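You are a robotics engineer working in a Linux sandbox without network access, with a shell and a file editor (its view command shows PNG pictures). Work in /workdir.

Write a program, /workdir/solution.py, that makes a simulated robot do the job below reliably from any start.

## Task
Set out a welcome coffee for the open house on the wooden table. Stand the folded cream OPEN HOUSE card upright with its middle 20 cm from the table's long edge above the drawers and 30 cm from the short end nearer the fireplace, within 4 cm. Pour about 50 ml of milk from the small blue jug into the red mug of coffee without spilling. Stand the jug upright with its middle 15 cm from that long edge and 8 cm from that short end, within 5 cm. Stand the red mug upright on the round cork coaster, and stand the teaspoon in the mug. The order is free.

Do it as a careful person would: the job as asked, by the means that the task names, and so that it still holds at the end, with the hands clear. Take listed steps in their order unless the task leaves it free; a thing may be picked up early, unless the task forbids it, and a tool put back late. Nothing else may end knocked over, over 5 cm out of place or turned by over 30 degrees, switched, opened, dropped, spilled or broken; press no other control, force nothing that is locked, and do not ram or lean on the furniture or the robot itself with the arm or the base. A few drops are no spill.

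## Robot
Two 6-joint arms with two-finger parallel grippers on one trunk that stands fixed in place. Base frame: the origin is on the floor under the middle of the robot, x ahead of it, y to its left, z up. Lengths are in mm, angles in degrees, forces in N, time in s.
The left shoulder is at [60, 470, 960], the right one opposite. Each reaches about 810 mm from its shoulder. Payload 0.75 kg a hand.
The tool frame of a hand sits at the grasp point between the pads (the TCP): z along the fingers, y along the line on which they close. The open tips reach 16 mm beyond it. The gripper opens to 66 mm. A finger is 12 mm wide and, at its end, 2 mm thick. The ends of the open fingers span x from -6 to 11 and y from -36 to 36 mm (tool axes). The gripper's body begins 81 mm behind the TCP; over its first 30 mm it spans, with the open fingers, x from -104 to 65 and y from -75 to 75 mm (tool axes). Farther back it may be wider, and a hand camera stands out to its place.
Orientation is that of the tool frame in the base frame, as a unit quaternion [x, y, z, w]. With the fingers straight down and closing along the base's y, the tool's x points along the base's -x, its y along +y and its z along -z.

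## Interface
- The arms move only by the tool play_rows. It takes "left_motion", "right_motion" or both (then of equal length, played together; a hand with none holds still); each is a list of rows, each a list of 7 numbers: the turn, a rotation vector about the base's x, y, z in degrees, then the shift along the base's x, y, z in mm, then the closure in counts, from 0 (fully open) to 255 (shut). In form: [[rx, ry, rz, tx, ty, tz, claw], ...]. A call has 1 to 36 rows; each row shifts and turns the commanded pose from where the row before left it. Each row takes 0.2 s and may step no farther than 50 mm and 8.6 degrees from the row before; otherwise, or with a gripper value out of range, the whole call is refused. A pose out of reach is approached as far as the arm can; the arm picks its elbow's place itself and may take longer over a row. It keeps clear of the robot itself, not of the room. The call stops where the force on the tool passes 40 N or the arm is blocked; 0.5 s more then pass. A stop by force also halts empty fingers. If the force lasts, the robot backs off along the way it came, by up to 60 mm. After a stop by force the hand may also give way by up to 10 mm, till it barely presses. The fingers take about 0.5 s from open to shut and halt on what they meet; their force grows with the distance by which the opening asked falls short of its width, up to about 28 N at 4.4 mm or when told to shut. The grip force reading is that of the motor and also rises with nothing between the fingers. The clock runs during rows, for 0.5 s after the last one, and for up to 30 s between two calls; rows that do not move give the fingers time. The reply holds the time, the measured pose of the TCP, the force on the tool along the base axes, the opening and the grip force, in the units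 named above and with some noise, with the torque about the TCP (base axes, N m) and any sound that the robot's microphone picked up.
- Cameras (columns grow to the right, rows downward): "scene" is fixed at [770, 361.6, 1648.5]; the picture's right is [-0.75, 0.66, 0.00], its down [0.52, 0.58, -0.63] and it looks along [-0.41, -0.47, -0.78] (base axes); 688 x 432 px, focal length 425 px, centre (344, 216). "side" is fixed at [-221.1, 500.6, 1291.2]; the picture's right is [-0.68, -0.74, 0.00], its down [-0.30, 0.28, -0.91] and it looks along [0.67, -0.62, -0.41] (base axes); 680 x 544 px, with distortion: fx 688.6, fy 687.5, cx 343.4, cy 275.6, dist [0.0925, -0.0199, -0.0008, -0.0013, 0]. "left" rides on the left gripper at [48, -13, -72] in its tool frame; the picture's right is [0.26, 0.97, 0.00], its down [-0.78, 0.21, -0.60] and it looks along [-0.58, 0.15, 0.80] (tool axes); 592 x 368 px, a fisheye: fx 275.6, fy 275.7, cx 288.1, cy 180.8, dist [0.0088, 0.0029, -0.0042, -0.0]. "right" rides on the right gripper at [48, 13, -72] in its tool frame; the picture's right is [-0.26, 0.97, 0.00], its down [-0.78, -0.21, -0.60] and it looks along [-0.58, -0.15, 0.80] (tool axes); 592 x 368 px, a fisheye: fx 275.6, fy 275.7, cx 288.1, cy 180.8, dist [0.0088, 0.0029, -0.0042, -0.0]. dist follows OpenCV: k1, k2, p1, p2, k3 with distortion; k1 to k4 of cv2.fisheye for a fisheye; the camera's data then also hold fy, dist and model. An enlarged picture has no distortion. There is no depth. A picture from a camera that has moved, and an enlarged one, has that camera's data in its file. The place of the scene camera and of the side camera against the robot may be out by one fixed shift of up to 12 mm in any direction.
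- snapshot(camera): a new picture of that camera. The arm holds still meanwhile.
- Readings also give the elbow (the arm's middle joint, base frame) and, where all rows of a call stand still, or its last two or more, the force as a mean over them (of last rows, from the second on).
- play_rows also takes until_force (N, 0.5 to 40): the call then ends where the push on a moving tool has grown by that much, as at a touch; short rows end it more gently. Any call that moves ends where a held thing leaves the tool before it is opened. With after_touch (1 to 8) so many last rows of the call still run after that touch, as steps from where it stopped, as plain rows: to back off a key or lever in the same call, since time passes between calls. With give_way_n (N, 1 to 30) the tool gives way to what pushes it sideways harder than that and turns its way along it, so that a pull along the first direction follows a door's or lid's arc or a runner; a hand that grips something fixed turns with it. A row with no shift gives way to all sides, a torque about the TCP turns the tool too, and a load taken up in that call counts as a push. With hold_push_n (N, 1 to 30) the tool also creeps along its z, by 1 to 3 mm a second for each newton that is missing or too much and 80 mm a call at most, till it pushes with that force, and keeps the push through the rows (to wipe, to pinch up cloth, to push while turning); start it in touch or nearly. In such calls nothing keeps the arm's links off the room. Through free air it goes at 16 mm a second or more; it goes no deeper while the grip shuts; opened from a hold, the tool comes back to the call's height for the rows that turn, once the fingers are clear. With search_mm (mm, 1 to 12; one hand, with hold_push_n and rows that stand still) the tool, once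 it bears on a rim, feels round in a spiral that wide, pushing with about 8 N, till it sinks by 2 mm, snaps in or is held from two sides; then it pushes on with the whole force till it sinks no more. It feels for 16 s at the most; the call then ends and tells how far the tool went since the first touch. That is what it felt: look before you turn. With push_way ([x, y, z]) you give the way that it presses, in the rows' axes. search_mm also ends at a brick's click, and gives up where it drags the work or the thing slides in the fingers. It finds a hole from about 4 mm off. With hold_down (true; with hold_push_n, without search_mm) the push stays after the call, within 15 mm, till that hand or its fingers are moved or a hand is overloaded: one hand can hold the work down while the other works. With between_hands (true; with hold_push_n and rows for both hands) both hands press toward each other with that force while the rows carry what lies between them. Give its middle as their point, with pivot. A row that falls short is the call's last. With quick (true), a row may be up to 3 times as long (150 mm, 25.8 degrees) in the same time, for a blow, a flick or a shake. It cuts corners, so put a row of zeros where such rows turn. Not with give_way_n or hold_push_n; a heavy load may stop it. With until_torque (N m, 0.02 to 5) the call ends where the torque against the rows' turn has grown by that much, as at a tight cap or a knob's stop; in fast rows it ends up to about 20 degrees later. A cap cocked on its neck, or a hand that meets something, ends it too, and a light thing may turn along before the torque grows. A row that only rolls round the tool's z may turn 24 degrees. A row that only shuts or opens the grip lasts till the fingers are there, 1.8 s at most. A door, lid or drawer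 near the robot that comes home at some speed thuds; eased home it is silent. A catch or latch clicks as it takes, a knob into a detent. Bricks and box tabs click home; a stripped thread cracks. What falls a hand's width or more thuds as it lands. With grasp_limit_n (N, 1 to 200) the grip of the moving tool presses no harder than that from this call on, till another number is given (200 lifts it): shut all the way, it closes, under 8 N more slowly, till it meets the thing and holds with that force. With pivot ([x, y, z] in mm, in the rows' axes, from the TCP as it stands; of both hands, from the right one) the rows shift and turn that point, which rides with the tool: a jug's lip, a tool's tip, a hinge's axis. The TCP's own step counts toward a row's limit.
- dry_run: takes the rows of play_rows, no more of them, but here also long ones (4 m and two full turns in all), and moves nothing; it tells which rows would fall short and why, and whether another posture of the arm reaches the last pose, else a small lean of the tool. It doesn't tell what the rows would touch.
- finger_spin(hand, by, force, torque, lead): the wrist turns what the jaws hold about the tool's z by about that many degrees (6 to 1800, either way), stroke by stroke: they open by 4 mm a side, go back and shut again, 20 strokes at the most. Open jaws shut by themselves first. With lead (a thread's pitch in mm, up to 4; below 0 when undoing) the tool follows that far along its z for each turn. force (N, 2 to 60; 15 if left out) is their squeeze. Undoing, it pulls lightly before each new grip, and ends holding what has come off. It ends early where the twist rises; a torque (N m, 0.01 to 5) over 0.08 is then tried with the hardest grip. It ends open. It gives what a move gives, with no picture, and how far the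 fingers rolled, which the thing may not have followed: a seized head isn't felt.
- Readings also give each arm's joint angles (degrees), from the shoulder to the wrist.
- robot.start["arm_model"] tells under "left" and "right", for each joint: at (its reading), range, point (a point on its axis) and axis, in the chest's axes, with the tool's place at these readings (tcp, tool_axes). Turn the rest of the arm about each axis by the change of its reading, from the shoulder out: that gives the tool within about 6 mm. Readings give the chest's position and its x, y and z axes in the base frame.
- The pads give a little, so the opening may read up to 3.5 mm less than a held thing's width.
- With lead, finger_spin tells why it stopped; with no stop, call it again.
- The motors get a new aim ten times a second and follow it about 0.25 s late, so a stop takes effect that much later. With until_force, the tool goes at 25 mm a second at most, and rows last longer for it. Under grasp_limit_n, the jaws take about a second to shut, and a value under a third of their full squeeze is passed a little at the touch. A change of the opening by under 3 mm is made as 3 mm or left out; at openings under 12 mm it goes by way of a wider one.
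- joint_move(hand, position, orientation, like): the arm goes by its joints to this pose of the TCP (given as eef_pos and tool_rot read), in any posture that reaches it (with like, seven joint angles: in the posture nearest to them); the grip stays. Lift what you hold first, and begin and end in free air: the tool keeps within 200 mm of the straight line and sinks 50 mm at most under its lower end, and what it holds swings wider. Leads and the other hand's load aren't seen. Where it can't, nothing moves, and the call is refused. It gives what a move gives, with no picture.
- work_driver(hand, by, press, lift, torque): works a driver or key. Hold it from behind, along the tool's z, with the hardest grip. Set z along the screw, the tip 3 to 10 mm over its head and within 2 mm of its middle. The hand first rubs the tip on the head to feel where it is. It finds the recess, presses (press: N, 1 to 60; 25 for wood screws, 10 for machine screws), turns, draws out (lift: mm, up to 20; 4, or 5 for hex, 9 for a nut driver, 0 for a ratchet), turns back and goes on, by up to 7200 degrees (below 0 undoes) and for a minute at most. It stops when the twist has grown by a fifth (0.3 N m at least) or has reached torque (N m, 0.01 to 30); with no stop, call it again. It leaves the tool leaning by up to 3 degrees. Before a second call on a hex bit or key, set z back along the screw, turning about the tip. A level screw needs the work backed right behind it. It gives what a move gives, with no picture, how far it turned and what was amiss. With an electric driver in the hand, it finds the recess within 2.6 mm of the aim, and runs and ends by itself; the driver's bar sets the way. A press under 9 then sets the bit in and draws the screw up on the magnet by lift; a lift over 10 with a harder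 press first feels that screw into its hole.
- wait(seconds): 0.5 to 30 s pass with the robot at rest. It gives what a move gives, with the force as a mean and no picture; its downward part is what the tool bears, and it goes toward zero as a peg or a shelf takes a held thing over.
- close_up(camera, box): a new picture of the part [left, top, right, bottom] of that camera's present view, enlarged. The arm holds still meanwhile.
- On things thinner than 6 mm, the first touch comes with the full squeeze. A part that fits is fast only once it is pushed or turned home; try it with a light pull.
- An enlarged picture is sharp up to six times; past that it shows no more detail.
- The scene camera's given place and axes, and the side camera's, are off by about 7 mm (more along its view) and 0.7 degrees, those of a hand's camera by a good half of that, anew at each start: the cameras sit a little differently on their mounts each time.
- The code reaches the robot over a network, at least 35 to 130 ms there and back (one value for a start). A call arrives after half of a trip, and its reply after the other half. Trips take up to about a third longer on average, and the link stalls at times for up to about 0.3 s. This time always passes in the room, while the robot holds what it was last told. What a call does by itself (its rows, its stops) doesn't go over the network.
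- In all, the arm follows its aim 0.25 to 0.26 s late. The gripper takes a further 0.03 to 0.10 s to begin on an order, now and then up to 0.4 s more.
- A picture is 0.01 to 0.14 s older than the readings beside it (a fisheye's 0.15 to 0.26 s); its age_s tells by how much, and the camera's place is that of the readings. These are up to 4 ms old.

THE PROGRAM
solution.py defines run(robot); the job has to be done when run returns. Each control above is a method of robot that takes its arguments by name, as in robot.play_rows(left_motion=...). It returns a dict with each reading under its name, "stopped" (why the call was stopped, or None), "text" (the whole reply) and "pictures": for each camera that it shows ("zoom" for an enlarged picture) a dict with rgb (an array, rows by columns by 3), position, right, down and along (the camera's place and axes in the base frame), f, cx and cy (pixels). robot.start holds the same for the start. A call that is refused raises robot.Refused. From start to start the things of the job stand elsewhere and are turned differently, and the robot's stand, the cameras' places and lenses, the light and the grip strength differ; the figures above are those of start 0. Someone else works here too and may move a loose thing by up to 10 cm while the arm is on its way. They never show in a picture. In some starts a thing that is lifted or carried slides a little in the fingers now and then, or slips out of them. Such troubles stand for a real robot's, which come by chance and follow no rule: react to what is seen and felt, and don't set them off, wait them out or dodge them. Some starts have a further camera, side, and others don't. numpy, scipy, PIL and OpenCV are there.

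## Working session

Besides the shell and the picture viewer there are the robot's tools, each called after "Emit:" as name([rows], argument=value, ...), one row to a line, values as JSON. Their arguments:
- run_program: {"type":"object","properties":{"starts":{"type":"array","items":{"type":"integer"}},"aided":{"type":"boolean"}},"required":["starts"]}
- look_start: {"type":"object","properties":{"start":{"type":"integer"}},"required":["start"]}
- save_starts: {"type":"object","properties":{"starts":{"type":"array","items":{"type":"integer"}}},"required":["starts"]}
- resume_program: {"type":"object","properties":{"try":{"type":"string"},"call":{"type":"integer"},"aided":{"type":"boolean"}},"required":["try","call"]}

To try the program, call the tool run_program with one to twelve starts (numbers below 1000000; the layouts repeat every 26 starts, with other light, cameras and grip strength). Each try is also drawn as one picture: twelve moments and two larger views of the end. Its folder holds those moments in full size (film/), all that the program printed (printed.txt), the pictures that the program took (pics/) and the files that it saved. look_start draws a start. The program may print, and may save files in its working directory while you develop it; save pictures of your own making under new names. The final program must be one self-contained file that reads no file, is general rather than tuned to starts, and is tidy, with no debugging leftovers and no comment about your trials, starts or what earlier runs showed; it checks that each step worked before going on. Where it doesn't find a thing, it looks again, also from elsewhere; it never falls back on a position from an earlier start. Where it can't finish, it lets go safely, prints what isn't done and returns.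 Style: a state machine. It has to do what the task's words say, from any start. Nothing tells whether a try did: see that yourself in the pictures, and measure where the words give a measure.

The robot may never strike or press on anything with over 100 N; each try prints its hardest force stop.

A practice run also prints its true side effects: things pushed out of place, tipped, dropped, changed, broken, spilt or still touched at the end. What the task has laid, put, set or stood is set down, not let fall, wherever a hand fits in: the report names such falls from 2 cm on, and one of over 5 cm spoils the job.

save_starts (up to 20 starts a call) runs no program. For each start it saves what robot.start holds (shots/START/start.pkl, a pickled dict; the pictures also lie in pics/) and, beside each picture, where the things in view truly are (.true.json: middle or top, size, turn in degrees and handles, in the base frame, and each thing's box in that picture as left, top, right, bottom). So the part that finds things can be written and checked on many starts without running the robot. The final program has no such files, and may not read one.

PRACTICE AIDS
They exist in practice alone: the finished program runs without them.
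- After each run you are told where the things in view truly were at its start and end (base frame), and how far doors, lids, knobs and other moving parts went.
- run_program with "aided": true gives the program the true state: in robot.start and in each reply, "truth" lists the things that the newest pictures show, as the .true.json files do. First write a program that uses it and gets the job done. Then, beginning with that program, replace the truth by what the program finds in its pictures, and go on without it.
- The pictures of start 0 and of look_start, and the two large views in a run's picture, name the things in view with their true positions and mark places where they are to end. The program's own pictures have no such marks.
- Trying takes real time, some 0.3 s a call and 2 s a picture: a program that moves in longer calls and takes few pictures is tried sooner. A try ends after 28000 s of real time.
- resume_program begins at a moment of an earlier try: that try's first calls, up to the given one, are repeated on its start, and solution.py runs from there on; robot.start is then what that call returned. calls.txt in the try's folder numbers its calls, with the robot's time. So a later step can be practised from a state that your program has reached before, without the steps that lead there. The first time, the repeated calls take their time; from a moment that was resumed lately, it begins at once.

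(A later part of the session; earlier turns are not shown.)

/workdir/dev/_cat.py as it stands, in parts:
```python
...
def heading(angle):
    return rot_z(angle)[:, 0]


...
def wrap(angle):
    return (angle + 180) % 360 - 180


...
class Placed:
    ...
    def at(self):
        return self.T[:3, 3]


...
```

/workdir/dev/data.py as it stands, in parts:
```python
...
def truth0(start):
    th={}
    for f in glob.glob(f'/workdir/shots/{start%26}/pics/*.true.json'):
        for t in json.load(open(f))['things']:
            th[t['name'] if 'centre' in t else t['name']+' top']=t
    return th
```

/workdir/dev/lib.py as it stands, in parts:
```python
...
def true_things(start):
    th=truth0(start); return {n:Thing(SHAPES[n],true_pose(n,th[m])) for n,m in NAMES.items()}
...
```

```bash
cd /workdir; cat dev/lib.py dev/base.py dev/exp_common.py dev/e2.py dev/e3.py dev/data.py dev/herr.py dev/herr2.py dev/t2.py dev/mont.py dev/plot.py
```

```text
import glob, os, sys, pickle, json, time
_src=''.join(open(f).read() for f in sorted(glob.glob('/workdir/src/[0-8]*.py')))
open('/workdir/dev/_cat.py','w').write(_src) if not os.path.exists('/workdir/dev/_cat.py') or open('/workdir/dev/_cat.py').read()!=_src else None
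from _cat import *
from data import *
from mont import mont
np.set_printoptions(precision=1,suppress=True,linewidth=200)
NAMES={'jug':'milk jug','mug':'mug','card':'open house sign','coaster':'coaster','spoon':'teaspoon'}
def true_pose(n,t):
    c=np.array(t['centre']); y=t['yaw']
    if n=='mug': c=c-18.6*heading(y)
    if n=='jug': c=c-18.9*heading(y)
    if n=='spoon': c=c+48*heading(y); y+=180
    return standing(c,y,t['foot_top_z'][0])
def true_things(start):
    th=truth0(start); return {n:Thing(SHAPES[n],true_pose(n,th[m])) for n,m in NAMES.items()}
def draw(pic,things,scale=1,crop=None,mask=True):
    im=np.clip(pic.rgb[:,:,::-1],0,255).astype(np.uint8).copy()
    if mask: im[pic.free<0.5]=im[pic.free<0.5]*0.8+[40,0,40]
    im=cv2.resize(im,None,fx=scale,fy=scale,interpolation=cv2.INTER_CUBIC)
    for t in things:
        for k,(p,n) in t.outline(pic.camera.at).items():
            if not len(p): continue
            for u in (pic.project(p)+.5)*scale-.5:
                x,y=np.round(u).astype(int)
                if 0<=x<im.shape[1] and 0<=y<im.shape[0]: im[y:y+1+(scale>1),x:x+1+(scale>1)]=(0,255,0)
    return im
from scipy.spatial.transform import Rotation
def readT(r,h): return pose(Rotation.from_quat(r[h+'_tool_rot']).as_matrix(), r[h+'_eef_pos'])
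def readq(r,h): return np.array(r[h+'_joint angles'])[[0,1,3,4,5,6]]
def start_of(i): return pickle.load(open(f'/workdir/shots/{i}/start.pkl','rb'))
def calib(entries,h):
    e=entries[0]; M=inv(readT(e['read'],h))@camera_pose(e['pic'])
    M=pose(np.array([[0.2561,-0.7757,-0.5767],[0.9666,0.2056,0.1528],[0,-0.5966,0.8025]])*([[1,1,1]]*3 if h=='left' else [[-1,1,1],[1,-1,-1],[-1,1,1]]),[48.2,-12.85 if h=='left' else 12.85,-72.3])
    u,_,v=np.linalg.svd(M[:3,:3]); M[:3,:3]=u@v
    cam=Placed(M,FIXED); pics=[Picture(e['pic'],cam) for e in entries[:3]]
    t=Thing(FingerTips(65.9),pose(),[.3,.3,.3,3.5,3.5,3.5]); g=square_grid(10,1.)@M[:3,:3].T
    t.T=shifted(t.T,g[sum(agreement(p,t,g,slack=1.0) for p in pics).argmax()])
    sh=adjust(pics,[t],(2.5,2,1.5,1,1))
    return inv(t.T)@M,M,sh[:,0,0]
import math
import cv2
import numpy as np
from scipy.spatial.transform import Rotation

UP = np.array([0.0, 0.0, 1.0])
def unit(v):
    v = np.asarray(v, float)
    return v / np.maximum(np.linalg.norm(v, axis=-1, keepdims=True), 1e-9)
def rot(vec_deg):
    return cv2.Rodrigues(np.radians(np.asarray(vec_deg, float)))[0]
def rotvec(R):
    return np.degrees(Rotation.from_matrix(R).as_rotvec())
def pose(R, p):
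    T = np.eye(4); T[:3, :3] = R; T[:3, 3] = p
    return T
def inv(T):
    return pose(T[:3, :3].T, -T[:3, :3].T @ T[:3, 3])
def apply(T, pts):
    return np.asarray(pts, float) @ T[:3, :3].T + T[:3, 3]
def heading(deg):
    return np.array([math.cos(math.radians(deg)), math.sin(math.radians(deg)), 0.0])
def Rx(a): return rot([a,0,0])
def Ry(a): return rot([0,a,0])
def Rz(a): return rot([0,0,a])
def tool_axes(z, x_hint):
    z = unit(z); x = unit(np.asarray(x_hint,float) - z * (z @ x_hint))
    return np.column_stack([x, np.cross(z, x), z])

class Cam:
    def __init__(s, p):
        s.T = pose(np.column_stack([p['right'], p['down'], p['along']]), p['position'])
        u,_,v=np.linalg.svd(s.T[:3,:3]); s.T[:3,:3]=u@v
        s.f = np.array([p['f'], p.get('fy', p['f'])]); s.c = np.array([p['cx'], p['cy']])
        s.model = p.get('model'); s.dist = np.array(p.get('dist', []), float); s.rgb = p.get('rgb')
    def project(s, pts, T=None):
        T = s.T if T is None else T
        q = (np.asarray(pts,float) - T[:3, 3]) @ T[:3, :3]
        if s.model == 'fisheye':
            r = np.maximum(np.hypot(q[..., 0], q[..., 1]), 1e-9); th = np.arctan2(r, q[..., 2]); t2 = th * th; k = s.dist
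            xy = q[..., :2] * (th * (1 + t2 * (k[0] + t2 * (k[1] + t2 * (k[2] + t2 * k[3])))) / r)[..., None]
        else:
            xy = q[..., :2] / np.maximum(q[..., 2:], 1e-3)
            if s.model:
                k1, k2, p1, p2, k3 = s.dist; x, y = xy[..., 0], xy[..., 1]; r2 = np.minimum(x * x + y * y,1.0)
                g = 1 + r2 * (k1 + r2 * (k2 + r2 * k3))
                xy = np.stack([x * g + 2 * p1 * x * y + p2 * (r2 + 2 * x * x), y * g + p1 * (r2 + 2 * y * y) + 2 * p2 * x * y], -1)
        return xy * s.f + s.c
    def rays(s, px):
        px=np.asarray(px,float); xy=(px-s.c)/s.f
        if s.model=='fisheye':
            td=np.maximum(np.linalg.norm(xy,axis=-1),1e-9); th=td.copy(); k=s.dist
            for _ in range(6):
                t2=th*th; th=td/(1 + t2 * (k[0] + t2 * (k[1] + t2 * (k[2] + t2 * k[3]))))
            d=np.concatenate([xy*(np.sin(th)/td)[...,None],np.cos(th)[...,None]],-1)
        else:
            if s.model:
                xy=cv2.undistortPoints(xy.reshape(-1,1,2),np.eye(3),s.dist).reshape(xy.shape)
            d=unit(np.concatenate([xy,np.ones_like(xy[...,:1])],-1))
        return d@s.T[:3,:3].T
    def onplane(s,px,z):
        d=s.rays(px); return s.T[:3,3]+d*((z-s.T[2,3])/d[...,2])[...,None]

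LO=np.array([-175,-104,2,-175,-105,-175.]); HI=np.array([175,70,178,175,126,175.])
SH={'left':np.array([60,470,960.]),'right':np.array([60,-470,960.])}
SG={'left':np.array([-1,1,1,-1,1,-1.]),'right':np.ones(6)}
FLANGE=np.array([[0,0,1],[0,1,0],[-1,0,0.]])
def fk(h,q,all=False):
    a=np.asarray(q,float)*SG[h]
    R1=Rz(a[0]); R2=R1@Ry(a[1]); el=SH[h]+R2@[59.5,0,300]
    R3=R2@Ry(a[2]-90); w=el+R3@[300,0,0]
    R4=R3@Rx(a[3]); R5=R4@Ry(a[4]); R6=R5@Rx(a[5])
    T=pose(R6@FLANGE,w+R6@[199.7,0,0])
    if all: return T,[SH[h],SH[h],el,w,w,w],[R1[:,2],R2[:,1],R3[:,1],R4[:,0],R5[:,1],R6[:,0]]
    return T
def ik(h,T):
    R6=T[:3,:3]@FLANGE.T; w=T[:3,3]-199.7*R6[:,0]-SH[h]
    az=math.degrees(math.atan2(w[1],w[0])); r=math.hypot(w[0],w[1]); d=math.hypot(r,w[2]); L=math.hypot(59.5,300); off=math.degrees(math.atan2(59.5,300))
    c=(d*d-L*L-300**2)/(2*L*300)
    if abs(c)>1: return []
    b=math.acos(c); up=math.atan2(r,w[2])-math.atan2(300*math.sin(b),L+300*math.cos(b))
    q2=math.degrees(up)-off; q3=math.degrees(b)+off
    M=(Rz(az)@Ry(q2+q3-90)).T@R6
    out=[]
    for s in(1,-1):
        q5=s*math.degrees(math.acos(np.clip(M[0,0],-1,1)))
        q4=math.degrees(math.atan2(s*M[1,0],-s*M[2,0])); q6=math.degrees(math.atan2(s*M[0,1],s*M[0,2]))
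        q=np.array([az,q2,q3,q4,q5,q6])*SG[h]
        if (q>LO).all() and (q<HI).all(): out.append(q)
    return out
def readq(r,h): return np.array(r[h+'_joint angles'])[[0,1,3,4,5,6]]
def readT(r,h): return pose(Rotation.from_quat(r[h+'_tool_rot']).as_matrix(), r[h+'_eef_pos'])
import pickle, time
np.set_printoptions(precision=1, suppress=True, linewidth=200)
class Rig:
    def __init__(s, robot):
        s.r=robot; s.last=robot.start; s.cmd={h:readT(s.last,h) for h in('left','right')}; s.claw={'left':0,'right':0}; s.n=0; s.log=[]
        s.truth=robot.start.get('truth')
    def thing(s,name):
        return [t for t in s.truth if t['name']==name and 'centre' in t][0]
    def rows(s,h,poses,claw=None,step=35,turn=6,still=0):
        out=[]; A=s.cmd[h]
        if claw is not None: s.claw[h]=claw
        for B in poses:
            w=rotvec(B[:3,:3]@A[:3,:3].T); d=B[:3,3]-A[:3,3]
            n=max(1,math.ceil(np.linalg.norm(d)/step),math.ceil(np.linalg.norm(w)/turn))
            out+=[[*map(float,w/n),*map(float,d/n),s.claw[h]]]*n; A=B
        s.cmd[h]=A
        return out+[[0,0,0,0,0,0,s.claw[h]]]*still
    def go(s,h,poses,claw=None,step=35,turn=6,still=0,say=True,**kw):
        if isinstance(poses,np.ndarray): poses=[poses]
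        rows=s.rows(h,poses,claw,step,turn,still)
        for i in range(0,len(rows),36):
            s.last=s.r.play_rows(**{h+'_motion':rows[i:i+36]},**kw)
            if s.last['stopped']: print('STOPPED',s.last['stopped']); break
        if 'truth' in s.last: s.truth=s.last['truth']
        T=readT(s.last,h); C=s.cmd[h]
        if say: print(f"t={s.last['t']} {h} cmd",C[:3,3],'err',T[:3,3]-C[:3,3],rotvec(T[:3,:3]@C[:3,:3].T),'F',s.last[h+'_ft_force'],'w',s.last[h+'_width'],s.last[h+'_finger_force'],'q',readq(s.last,h))
        return s.last
    def snap(s,cam,box=None,tag=''):
        r=s.r.snapshot(camera=cam) if box is None else s.r.close_up(camera=cam,box=[int(b) for b in box])
        p=r['pictures'][cam if box is None else 'zoom']
        if 'truth' in r: s.truth=r['truth']
        s.log.append(dict(cam=cam,box=box,pic=p,read={k:v for k,v in s.last.items() if k not in('pictures','truth','text')},truth=r.get('truth'),tag=tag))
        return p
    def zoom(s,cam,pt,rad,tag='',pic=None):
        C=Cam(pic or s.r.start['pictures'][cam]); u=C.project(pt); rr=rad*C.f[0]/np.linalg.norm(np.array(pt)-C.T[:3,3]); H,W=C.rgb.shape[:2]
        b=[max(0,u[0]-rr),max(0,u[1]-rr),min(W,u[0]+rr),min(H,u[1]+rr)]
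        if b[2]-b[0]<20 or b[3]-b[1]<20: return None
        return s.snap(cam,b,tag)
    def save(s): pickle.dump(s.log,open('log.pkl','wb'))
    def q(s,h):
        sols=ik(h,s.cmd[h]); q0=readq(s.last,h)
        return min(sols,key=lambda q:np.abs(q-q0).sum()) if sols else q0
    def goq(s,h,q1,**kw):
        q0=s.q(h); n=max(2,int(np.abs(q1-q0).max()/3))
        path=[fk(h,q0+(q1-q0)*k/n) for k in range(1,n+1)]
        keep=[]; A=s.cmd[h]
        for k,B in enumerate(path):
            nx=path[min(k+1,n-1)]
            if k==n-1 or np.linalg.norm(nx[:3,3]-A[:3,3])>35 or np.linalg.norm(rotvec(nx[:3,:3]@A[:3,:3].T))>8: keep.append(B); A=B
        return s.go(h,keep,step=45,turn=8.5,**kw)
def run(robot):
    g=Rig(robot)
    for n in('milk jug','mug','open house sign','teaspoon','coaster'):
        for cam in('side','scene'):
            if cam in robot.start['pictures']: g.zoom(cam,g.thing(n)['centre'],80,n)
    mid=np.mean([g.thing(n)['centre'] for n in('milk jug','mug','coaster')],0)
    rng=np.random.default_rng(int(abs(robot.start['left_eef_pos'][0])*10))
    park={'left':np.array([-10,-10,90,0,90,0.]),'right':np.array([-10,-10,90,0,90,0.])}
    for h in park: g.goq(h,park[h],say=False)
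    for h in('left','right'):
        n=0
        for tries in range(3000):
            tilt=rng.uniform(0,50); az=rng.uniform(-180,180)
            z=rot(heading(az)*tilt)@-UP; R=tool_axes(z,heading(rng.uniform(-180,180)))
            look=R@unit([-0.4,0,0.9])
            if look[2]>-0.7: continue
            p=mid+rng.uniform(-30,30,3)-look*rng.uniform(150,260)
            if p[2]<930: continue
            T=pose(R,p); q0=g.q(h)
            sols=[q for q in ik(h,T) if q[4]>25 and (q>LO+8).all() and (q<HI-8).all() and q[2]>30]
            if not sols: continue
            q=sols[0]
            if min(fk(h,q0+(q-q0)*k/20)[2,3] for k in range(21))<925: continue
            g.goq(h,q,still=3,say=False); g.snap(h); g.log[-1]['cmd']=g.cmd[h].copy(); g.log[-1]['q0']=q0; g.log[-1]['qc']=q
            n+=1
            if n>=(12 if h=='left' else 8): break
        q0=g.q(h); up=g.cmd[h].copy(); up[2,3]+=60
        if ik(h,up): g.go(h,up,say=False)
        g.goq(h,park[h],say=False)
    g.save()
def run(robot):
    g=Rig(robot); h='left'; rec=[]
    def mv(q,n,still=1):
        q0=g.q(h); g.go(h,[fk(h,q0+(q-q0)*k/n) for k in range(1,n+1)],step=50,turn=8.5,still=still,say=False)
        rec.append((g.last['t'],q.copy(),ik(h,readT(g.last,h))[0],g.last[h+'_ft_force']))
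    for base in (np.array([35,15,75,10,80,10.]),np.array([35,40,35,-20,80,10.])):
        mv(base,15,2)
        for v in list(np.arange(1,9)*1.0)+list(8-np.arange(1,17)*1.0)+list(-8+np.arange(1,9)*1.0): mv(base+v*np.array([1,.6,1,1,1,1]),1,0)
        for n in(2,4,8,16):
            mv(base+[8,-10,-10,15,15,15],n,0); mv(base,n,0)
    pickle.dump(rec,open('log.pkl','wb'))
import pickle, glob, json, numpy as np
def load(d): return pickle.load(open(d+'/log.pkl','rb'))
def truth0(start):
    th={}
    for f in glob.glob(f'/workdir/shots/{start%26}/pics/*.true.json'):
        for t in json.load(open(f))['things']:
            th[t['name'] if 'centre' in t else t['name']+' top']=t
    return th
from lib import *
out=[]; ims=[]
for d in sorted(glob.glob('/workdir/runs/005_start*')):
    st=int(d.split('start')[1]); s0=start_of(st); L=load(d)
    for h in('left','right'):
        E=[e for e in L if e['cam']==h]
        if not E: continue
        K=Kinematics(s0['arm_model'][h],s0['chest position']); X,M,sh=calib(E,h); print(st,h,twist_between(M,X),sh,round(K.upper,1),round(K.crook,2),round(K.fore,1),round(K.hand,1))
        for e in E:
            Tr=readT(e['read'],h); q=readq(e['read'],h); tt=true_things(st); things=[tt[n] for n in('jug','mug','coaster','card')]
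            for t in things: t.believe(t.T,[.01,.01,1,.5,.5,.01])
            J=K.jacobian(q,(Tr@X)[:3,3]); cov=J@np.diag(np.array([.5,.7,1,2,3,2])**2)@J.T+np.diag(np.array([.4,.4,.4,1.5,1.5,1.5])**2)
            cam=Placed(Tr@X,cov); pic=Picture(e['pic'],cam)
            pic.hide([apply(Tr,finger_corners(sd,66).reshape(-1,3)) for sd in(1,-1)])
            best=None
            for a in itertools.product((-5,0,5),(-7,-3.5,0,3.5,7),(-4,0,4)):
                cam.T=twisted(Tr@X,J[:,3:]@np.array(a)); g=square_grid(9,3.)
                sc=sum(agreement(pic,t,g,slack=3) for t in things[:3])
                if best is None or sc.max()>best[0]: best=(sc.max(),shifted(cam.T,-g[sc.argmax()]))
            cam.T=best[1]; sh=adjust([pic],things,(8,6,5,4,3,2,1.5,1.5))[0]
            Tt=cam.T@inv(X); tw=twist_between(Tr,Tt); Jt=K.jacobian(q,Tr[:3,3])
            out.append(dict(st=st,h=h,q=q,tw=tw,J=Jt,sh=sh,qc=e['qc'],q0=e['q0'],Tr=Tr,Tt=Tt,K=None,pic=e['pic'],cam=cam.T,F=e['read'][h+'_ft_force']))
            if len(ims)<8 and len(out)%9==0: ims.append(draw(pic,things))
pickle.dump(out,open('herr.pkl','wb')); mont(ims,4,'m1.png',0.8)
for o in out[:20]: print(o['st'],o['h'],o['q'],'tw',o['tw'],'dq',np.linalg.solve(o['J'],o['tw']),round(o['sh'][:,0].sum(),1))
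from lib import *
O=[o for o in pickle.load(open('herr.pkl','rb')) if o['sh'][:,0].sum()>1.6]
np.set_printoptions(precision=2)
keys=sorted({(o['st'],o['h']) for o in O}); s0=start_of(0); K={h:Kinematics(s0['arm_model'][h],s0['chest position']) for h in('left','right')}
def grav(k,q):
    T,pts,ax=k.chain(q); ms=[(.8,(pts[1]+pts[2])/2,1),(.6,(pts[2]+pts[3])/2,2),(.25,pts[3],4),(.75,apply(T,[-8,0,-120]),5)]
    return np.array([sum(m*9.81*np.cross(c-pts[j],-UP)@ax[j]/1000 for m,c,last in ms if j<=last) for j in range(6)])
W=1/np.array([.3,.3,.3,1,1,1])
def fit(extra,label,mount=True):
    rows=[];y=[]
    for o in O:
        A=np.zeros((6,12*len(keys))); k=keys.index((o['st'],o['h'])); A[:,12*k:12*k+6]=o['J']; R=o['Tr'][:3,:3]
        if mount: A[:3,12*k+6:12*k+9]=R; A[3:,12*k+9:12*k+12]=R
        rows.append(np.hstack([A,extra(o)])*W[:,None]); y.append(o['tw']*W)
    A=np.vstack(rows); y=np.concatenate(y); pr=np.r_[np.tile([.3]*6+[3,3,3,1.5,1.5,1.5],len(keys)),np.full(A.shape[1]-12*len(keys),.01)]
    w=np.ones(len(y))
    for _ in range(5):
        x=np.linalg.solve(A.T@(A*w[:,None])+np.diag(pr**2),A.T@(w*y)); r=y-A@x; w=1/(1+(r/2)**2)
    r=r.reshape(-1,6)/W; print(label,'rms',r.std(0),'mad',1.48*np.median(np.abs(r),0),'extra',x[12*len(keys):]); return x,r
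none=lambda o:np.zeros((6,0))
G=lambda o:o['J'][:,1:]*grav(K[o['h']],o['q'])[1:]
S=lambda o:o['J'][:,1:]*np.tanh(grav(K[o['h']],o['q'])[1:]/.05)
D=lambda o:o['J']*np.sign(o['qc']-o['q0'])
Z=lambda o:np.eye(6)[:,3:]
fit(none,'offsets',False); fit(none,'offsets+mount'); x,r=fit(G,'grav'); fit(S,'sign'); fit(D,'dir'); fit(Z,'xyz'); x,r=fit(lambda o:np.hstack([G(o),Z(o)]),'grav+xyz')
for k,key in enumerate(keys): print(key,x[12*k:12*k+6],x[12*k+6:12*k+12])
print('tracking: read - cmd per joint')
E=np.array([o['q']-o['qc'] for o in O]); Sg=np.array([np.sign(o['qc']-o['q0']) for o in O]); Gq=np.array([grav(K[o['h']],o['q']) for o in O])
for j in range(6):
    A=np.c_[np.ones(len(O)),Sg[:,j],Gq[:,j]]; c=np.linalg.lstsq(A,E[:,j],rcond=None)[0]; print(j,c,'res',(E[:,j]-A@c).std().round(2),'raw',E[:,j].mean().round(2),E[:,j].std().round(2),'g',Gq[:,j].mean().round(2))
from lib import *
bad=0
for i in range(int(sys.argv[1]),40,2):
    s=pickle.load(open(f'/workdir/shots/{i}/start.pkl','rb')); tt=true_things(i); t0=time.time()
    d=s['pictures']['scene']; pic=Picture(d,Placed(camera_pose(d),FIXED)); out=''
    for n in SHAPES:
        f=search([pic],SHAPES[n],(450,0),500,tries=3 if n in('jug','mug','coaster') else 6)
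        if not f: out+=f' {n} NONE'; continue
        e=twist_between(tt[n].T,f[0][1].T); ye=wrap(e[2]*360/max(SHAPES[n].turns,1))*SHAPES[n].turns/360
        out+=f' |{n} {f[0][0]:.2f}/{f[1][0] if len(f)>1 else 0:.2f} {np.hypot(e[3],e[4]):3.0f} {ye:4.0f}'
    print(i,out,f'{time.time()-t0:.1f}s')
import sys, cv2, numpy as np
def mont(files, cols, out, scale=1.0, labels=None):
    ims=[cv2.imread(f) if isinstance(f,str) else f for f in files]
    ims=[cv2.resize(i,None,fx=scale,fy=scale,interpolation=cv2.INTER_AREA if scale<1 else cv2.INTER_CUBIC) for i in ims]
    h=max(i.shape[0] for i in ims); w=max(i.shape[1] for i in ims)
    rows=(len(ims)+cols-1)//cols
    M=np.zeros((rows*h,cols*w,3),np.uint8)
    for k,i in enumerate(ims):
        r,c=divmod(k,cols); M[r*h:r*h+i.shape[0],c*w:c*w+i.shape[1]]=i
        if labels: cv2.putText(M,str(labels[k]),(c*w+4,r*h+16),0,0.5,(0,255,255),1)
    cv2.imwrite(out,M)
if __name__=='__main__':
    mont(sys.argv[4:],int(sys.argv[2]),sys.argv[1],float(sys.argv[3]),[f[-28:] for f in sys.argv[4:]])
import numpy as np, cv2
def plot(series,w=900,h=150,ylim=None,title=''):
    im=np.full((h,w,3),255,np.uint8); xs=np.concatenate([s[0] for s in series]); ys=np.concatenate([s[1] for s in series])
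    x0,x1=xs.min(),xs.max(); y0,y1=ylim or (ys.min()-.1,ys.max()+.1)
    f=lambda x,y:np.stack([40+(np.asarray(x)-x0)/(x1-x0)*(w-50),h-10-(np.asarray(y)-y0)/(y1-y0)*(h-20)],-1).astype(np.int32)
    st=10**np.floor(np.log10((y1-y0)/2)); st*=2 if (y1-y0)/st>10 else 1
    for y in np.arange(np.ceil(y0/st)*st,y1,st):
        p=f([x0,x1],[y,y]); cv2.line(im,tuple(p[0]),tuple(p[1]),(150,)*3 if abs(y)<1e-9 else (225,)*3); cv2.putText(im,f'{y:g}',(2,p[0][1]+4),0,.35,(0,0,0))
    for k,s in enumerate(series):
        c=[(0,0,220),(220,0,0),(0,150,0),(0,150,200),(150,0,150),(0,0,0)][k%6]; p=f(*s); cv2.polylines(im,[p],False,c)
        for u in p: cv2.circle(im,tuple(u),2,c,-1)
    cv2.putText(im,title,(50,12),0,.45,(0,0,0)); return im
```

View /workdir/start0/pics/000_scene.png

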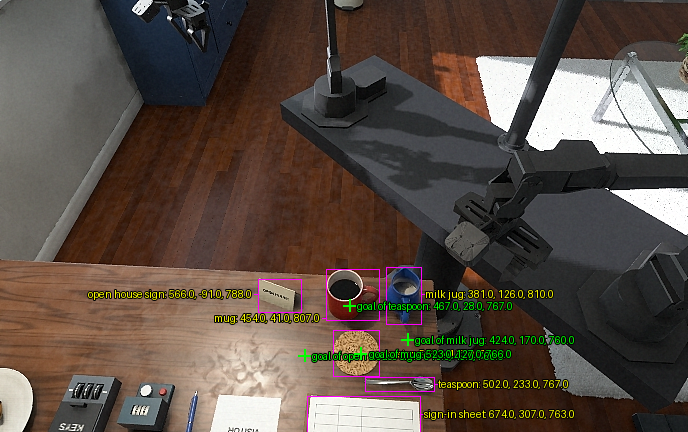

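View /workdir/start0/pics/000_left.png

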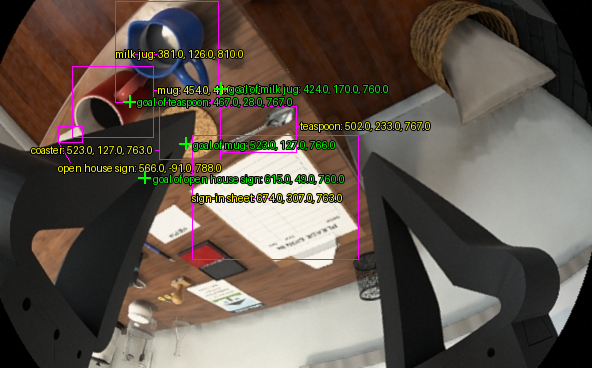

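```bash
cd /workdir/dev; export OMP_NUM_THREADS=1; cat > lay.py <<'E'
from lib import *
def table_of(i):
    th=truth0(i); tt=true_things(i)
    # table frame from the coaster and the clipboard's yaw
    yaw=th['sign-in sheet']['yaw']
    return th,tt,yaw
if __name__=='__main__':
  for i in range(26):
    th,tt,yaw=table_of(i)
    if i==0: print(list(th)); print(th['coaster'],th['sign-in sheet'], [v for k,v in th.items() if k.endswith(' top')][:2])
    print(i,'%4.0f'%yaw,' '.join('%s(%4.0f,%4.0f,%4.0f)'%(n[:3],*tt[n].at[:2],tt[n].yaw) for n in tt))
E
python lay.py
```

```text
Traceback (most recent call last):
  File "/workdir/dev/lay.py", line 9, in <module>
    th,tt,yaw=table_of(i)
              ~~~~~~~~^^^
  File "/workdir/dev/lay.py", line 5, in table_of
    yaw=th['sign-in sheet']['yaw']
        ~~~~~~~~~~~~~~~~~~~^^^^^^^
KeyError: 'yaw'
```

```bash
cd /workdir/dev; export OMP_NUM_THREADS=1; python -c "
from lib import *
th=truth0(0)
for k,v in th.items(): print(k,{a:b for a,b in v.items() if a not in('name','box')})
" | cut -c1-260
```

```text
open house sign {'centre': [566.0, -91.0, 788.0], 'size': [90.0, 46.0, 55.0], 'yaw': 117.0, 'tilt': 0, 'foot_top_z': [760.0, 815.0], 'handles': [[566.0, -91.0, 808.0]]}
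milk jug {'centre': [381.0, 126.0, 810.0], 'size': [115.0, 75.0, 100.0], 'yaw': 45.0, 'tilt': 0, 'foot_top_z': [760.0, 860.0], 'handles': [[418.0, 164.0, 824.0]]}
mug {'centre': [454.0, 41.0, 807.0], 'size': [116.0, 78.0, 95.0], 'yaw': 135.0, 'tilt': 0, 'foot_top_z': [760.0, 855.0], 'handles': [[416.0, 79.0, 815.0]]}
coaster top {'top': [523.0, 127.0, 766.0], 'size': [80.0, 80.0], 'yaw': 45.0}
teaspoon {'centre': [502.0, 233.0, 767.0], 'size': [140.0, 29.0, 14.0], 'yaw': 135.0, 'tilt': 0, 'foot_top_z': [760.0, 774.0], 'handles': [[516.0, 220.0, 767.0]]}
coffee mug top {'top': [467.0, 28.0, 767.0], 'size': [51.0, 51.0], 'yaw': 135.0}
coaster {'centre': [523.0, 127.0, 763.0], 'size': [100.0, 100.0, 6.0], 'yaw': 45.0, 'tilt': 0, 'foot_top_z': [760.0, 766.0]}
sign-in sheet {'centre': [674.0, 307.0, 763.0], 'corners': [[697.0, 482.0, 764.0], [499.0, 285.0, 763.0], [652.0, 132.0, 764.0], [849.0, 329.0, 764.0]], 'top_z': 764.0, 'own_corners': [[499.0, 285.0, 763.0], [652.0, 132.0, 764.0], [849.0, 329.0, 764.0], [697.0
```

```bash
cd /workdir/dev; export OMP_NUM_THREADS=1; cat > lay.py <<'E'
from lib import *
def table_of(i):
    th=truth0(i); tt=true_things(i); yaw=th['coaster']['yaw']
    c=tt['coaster'].at-190*heading(yaw)-180*heading(yaw-90); c[2]=760
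    return c,yaw
if __name__=='__main__':
  for i in range(26):
    tt=true_things(i); c,yaw=table_of(i)
    uv=lambda t:((t.at-c)@heading(yaw),(t.at-c)@heading(yaw-90),wrap(t.yaw-yaw))
    print('%2d'%i,'%3.0f'%yaw,'c(%3.0f,%4.0f)'%tuple(c[:2]),' '.join('%s(%3.0f,%4.0f,%4.0f|%3.0f,%3.0f)'%(n[:3],*tt[n].at[:2],tt[n].yaw,*uv(tt[n])[:2]) for n in tt if n!='coaster'))
E
python lay.py
```

```text
 0  45 c(261, 120) jug(368, 113,  45| 70, 80) mug(467,  28, 135| 80,211) car(566, -91, 117| 66,365) spo(468, 267, -45|250, 42)
 1  45 c(191, 191) jug(269, 171, 131| 41, 69) mug(377,  56,  53| 36,226) car(521,  -9, -14| 92,374) spo(397, 338, -45|249, 41)
 2  45 c(226, 226) jug(332, 219,  45| 69, 80) mug(390,  99,  52| 26,205) car(468,  35,  46| 36,306) spo(433, 373, -45|250, 42)
 3  45 c(191, 191) jug(284, 191,-141| 65, 65) mug(368, 122, -48| 76,173) car(478, -54, 140| 29,376) spo(397, 338, -45|249, 41)
 4  45 c(191, 120) jug(257, 127,  59| 51, 42) mug(343,  21,  49| 37,177) car(551, -50,   2|134,374) spo(397, 267, -45|249, 41)
 5  45 c(191, 191) jug(297, 184,  45| 69, 80) mug(380,  89, -48| 61,205) car(533, -60,  23| 64,419) spo(397, 338, -45|249, 41)
 6  45 c(191, 191) jug(277, 211,  59| 75, 47) mug(333, 112, -37| 45,156) car(548,   5, 120|121,384) spo(397, 338, -45|249, 41)
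 7   0 c(270,   0) jug(294, -41,  -3| 24, 41) mug(318,-187,-102| 48,187) car(383,-368, 159|113,368) spo(520, -42, -90|250, 42)
 8  45 c(191, 191) jug(259, 192,  39| 49, 47) mug(400,  35, 108| 37,257) car(474, -49, -42| 30,370) spo(397, 338, -45|249, 41)
 9  45 c(191, 191) jug(273, 170,  41| 42, 73) mug(384,  91,-164| 66,207) car(494, -35, -76| 54,374) spo(397, 338, -45|249, 41)
10  45 c(191, 191) jug(282, 168, 132| 48, 80) mug(393,  46,  83| 40,245) car(496, -23,  44| 64,367) spo(397, 338, -45|249, 41)
11   0 c(270,   0) jug(338, -61,  14| 68, 61) mug(346,-170,-107| 76,170) car(323,-362,-177| 53,362) spo(520, -42, -90|250, 42)
12  45 c(191, 191) jug(297, 184,  45| 69, 80) mug(384,  94,-166| 68,204) car(482, -13, -67| 61,350) spo(397, 338, -45|249, 41)
13  45 c(191, 191) jug(270, 172,  93| 42, 69) mug(373, 100, -31| 64,193) car(598,  33, -19|176,399) spo(397, 338, -45|249, 41)
14  45 c(191, 191) jug(252, 213,  44| 59, 28) mug(486,  19,-125| 87,330) car(569, -89, -25| 69,465) spo(397, 338, -45|249, 41)
15  45 c(191, 262) jug(297, 254,  45| 69, 80) mug(353, 156,  14| 39,190) car(549,  53,  13|105,401) spo(397, 409, -45|249, 41)
16  45 c(191, 191) jug(286, 192,-149| 68, 66) mug(388,  54, 127| 42,236) car(583,  20,-111|156,398) spo(397, 338, -45|249, 41)
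17  45 c(191, 191) jug(289, 187,  45| 66, 72) mug(360,  97, -30| 53,185) car(487, -23,-145| 58,360) spo(397, 338, -45|249, 41)
18  45 c(191, 191) jug(274, 174, 109| 47, 70) mug(353,  78, -28| 34,194) car(564,  -1,   0|128,399) spo(397, 338, -45|249, 41)
19  45 c(191, 191) jug(241, 195,  37| 38, 32) mug(315, 108,  53| 29,146) car(600, -28,-173|134,444) spo(397, 338, -45|249, 41)
20  45 c(191, 191) jug(278, 202,-130| 70, 53) mug(341, 114, -23| 52,160) car(500,  13, 158| 92,344) spo(397, 338, -45|249, 41)
21  45 c(226, 226) jug(319, 232,  41| 69, 61) mug(452,  62,  -5| 44,276) car(663, 126, -61|238,379) spo(433, 373, -45|250, 42)
22  45 c(226, 226) jug(308, 215,  73| 50, 66) mug(404,  91,  59| 31,221) car(560,  47,-157|109,362) spo(433, 373, -45|250, 42)
23  45 c(191, 262) jug(277, 299, -51| 87, 35) mug(424,  88, -13| 42,287) car(614,  80, 120|170,427) spo(397, 409, -45|249, 41)
24  45 c(191, 191) jug(297, 184,  45| 69, 80) mug(396,  99, 135| 80,210) car(461,  16,  57| 67,314) spo(397, 338, -45|249, 41)
25  45 c(191, 191) jug(244, 194,  45| 39, 35) mug(396,  99, 135| 80,210) car(441,  32,-133| 64,289) spo(397, 338, -45|249, 41)
```

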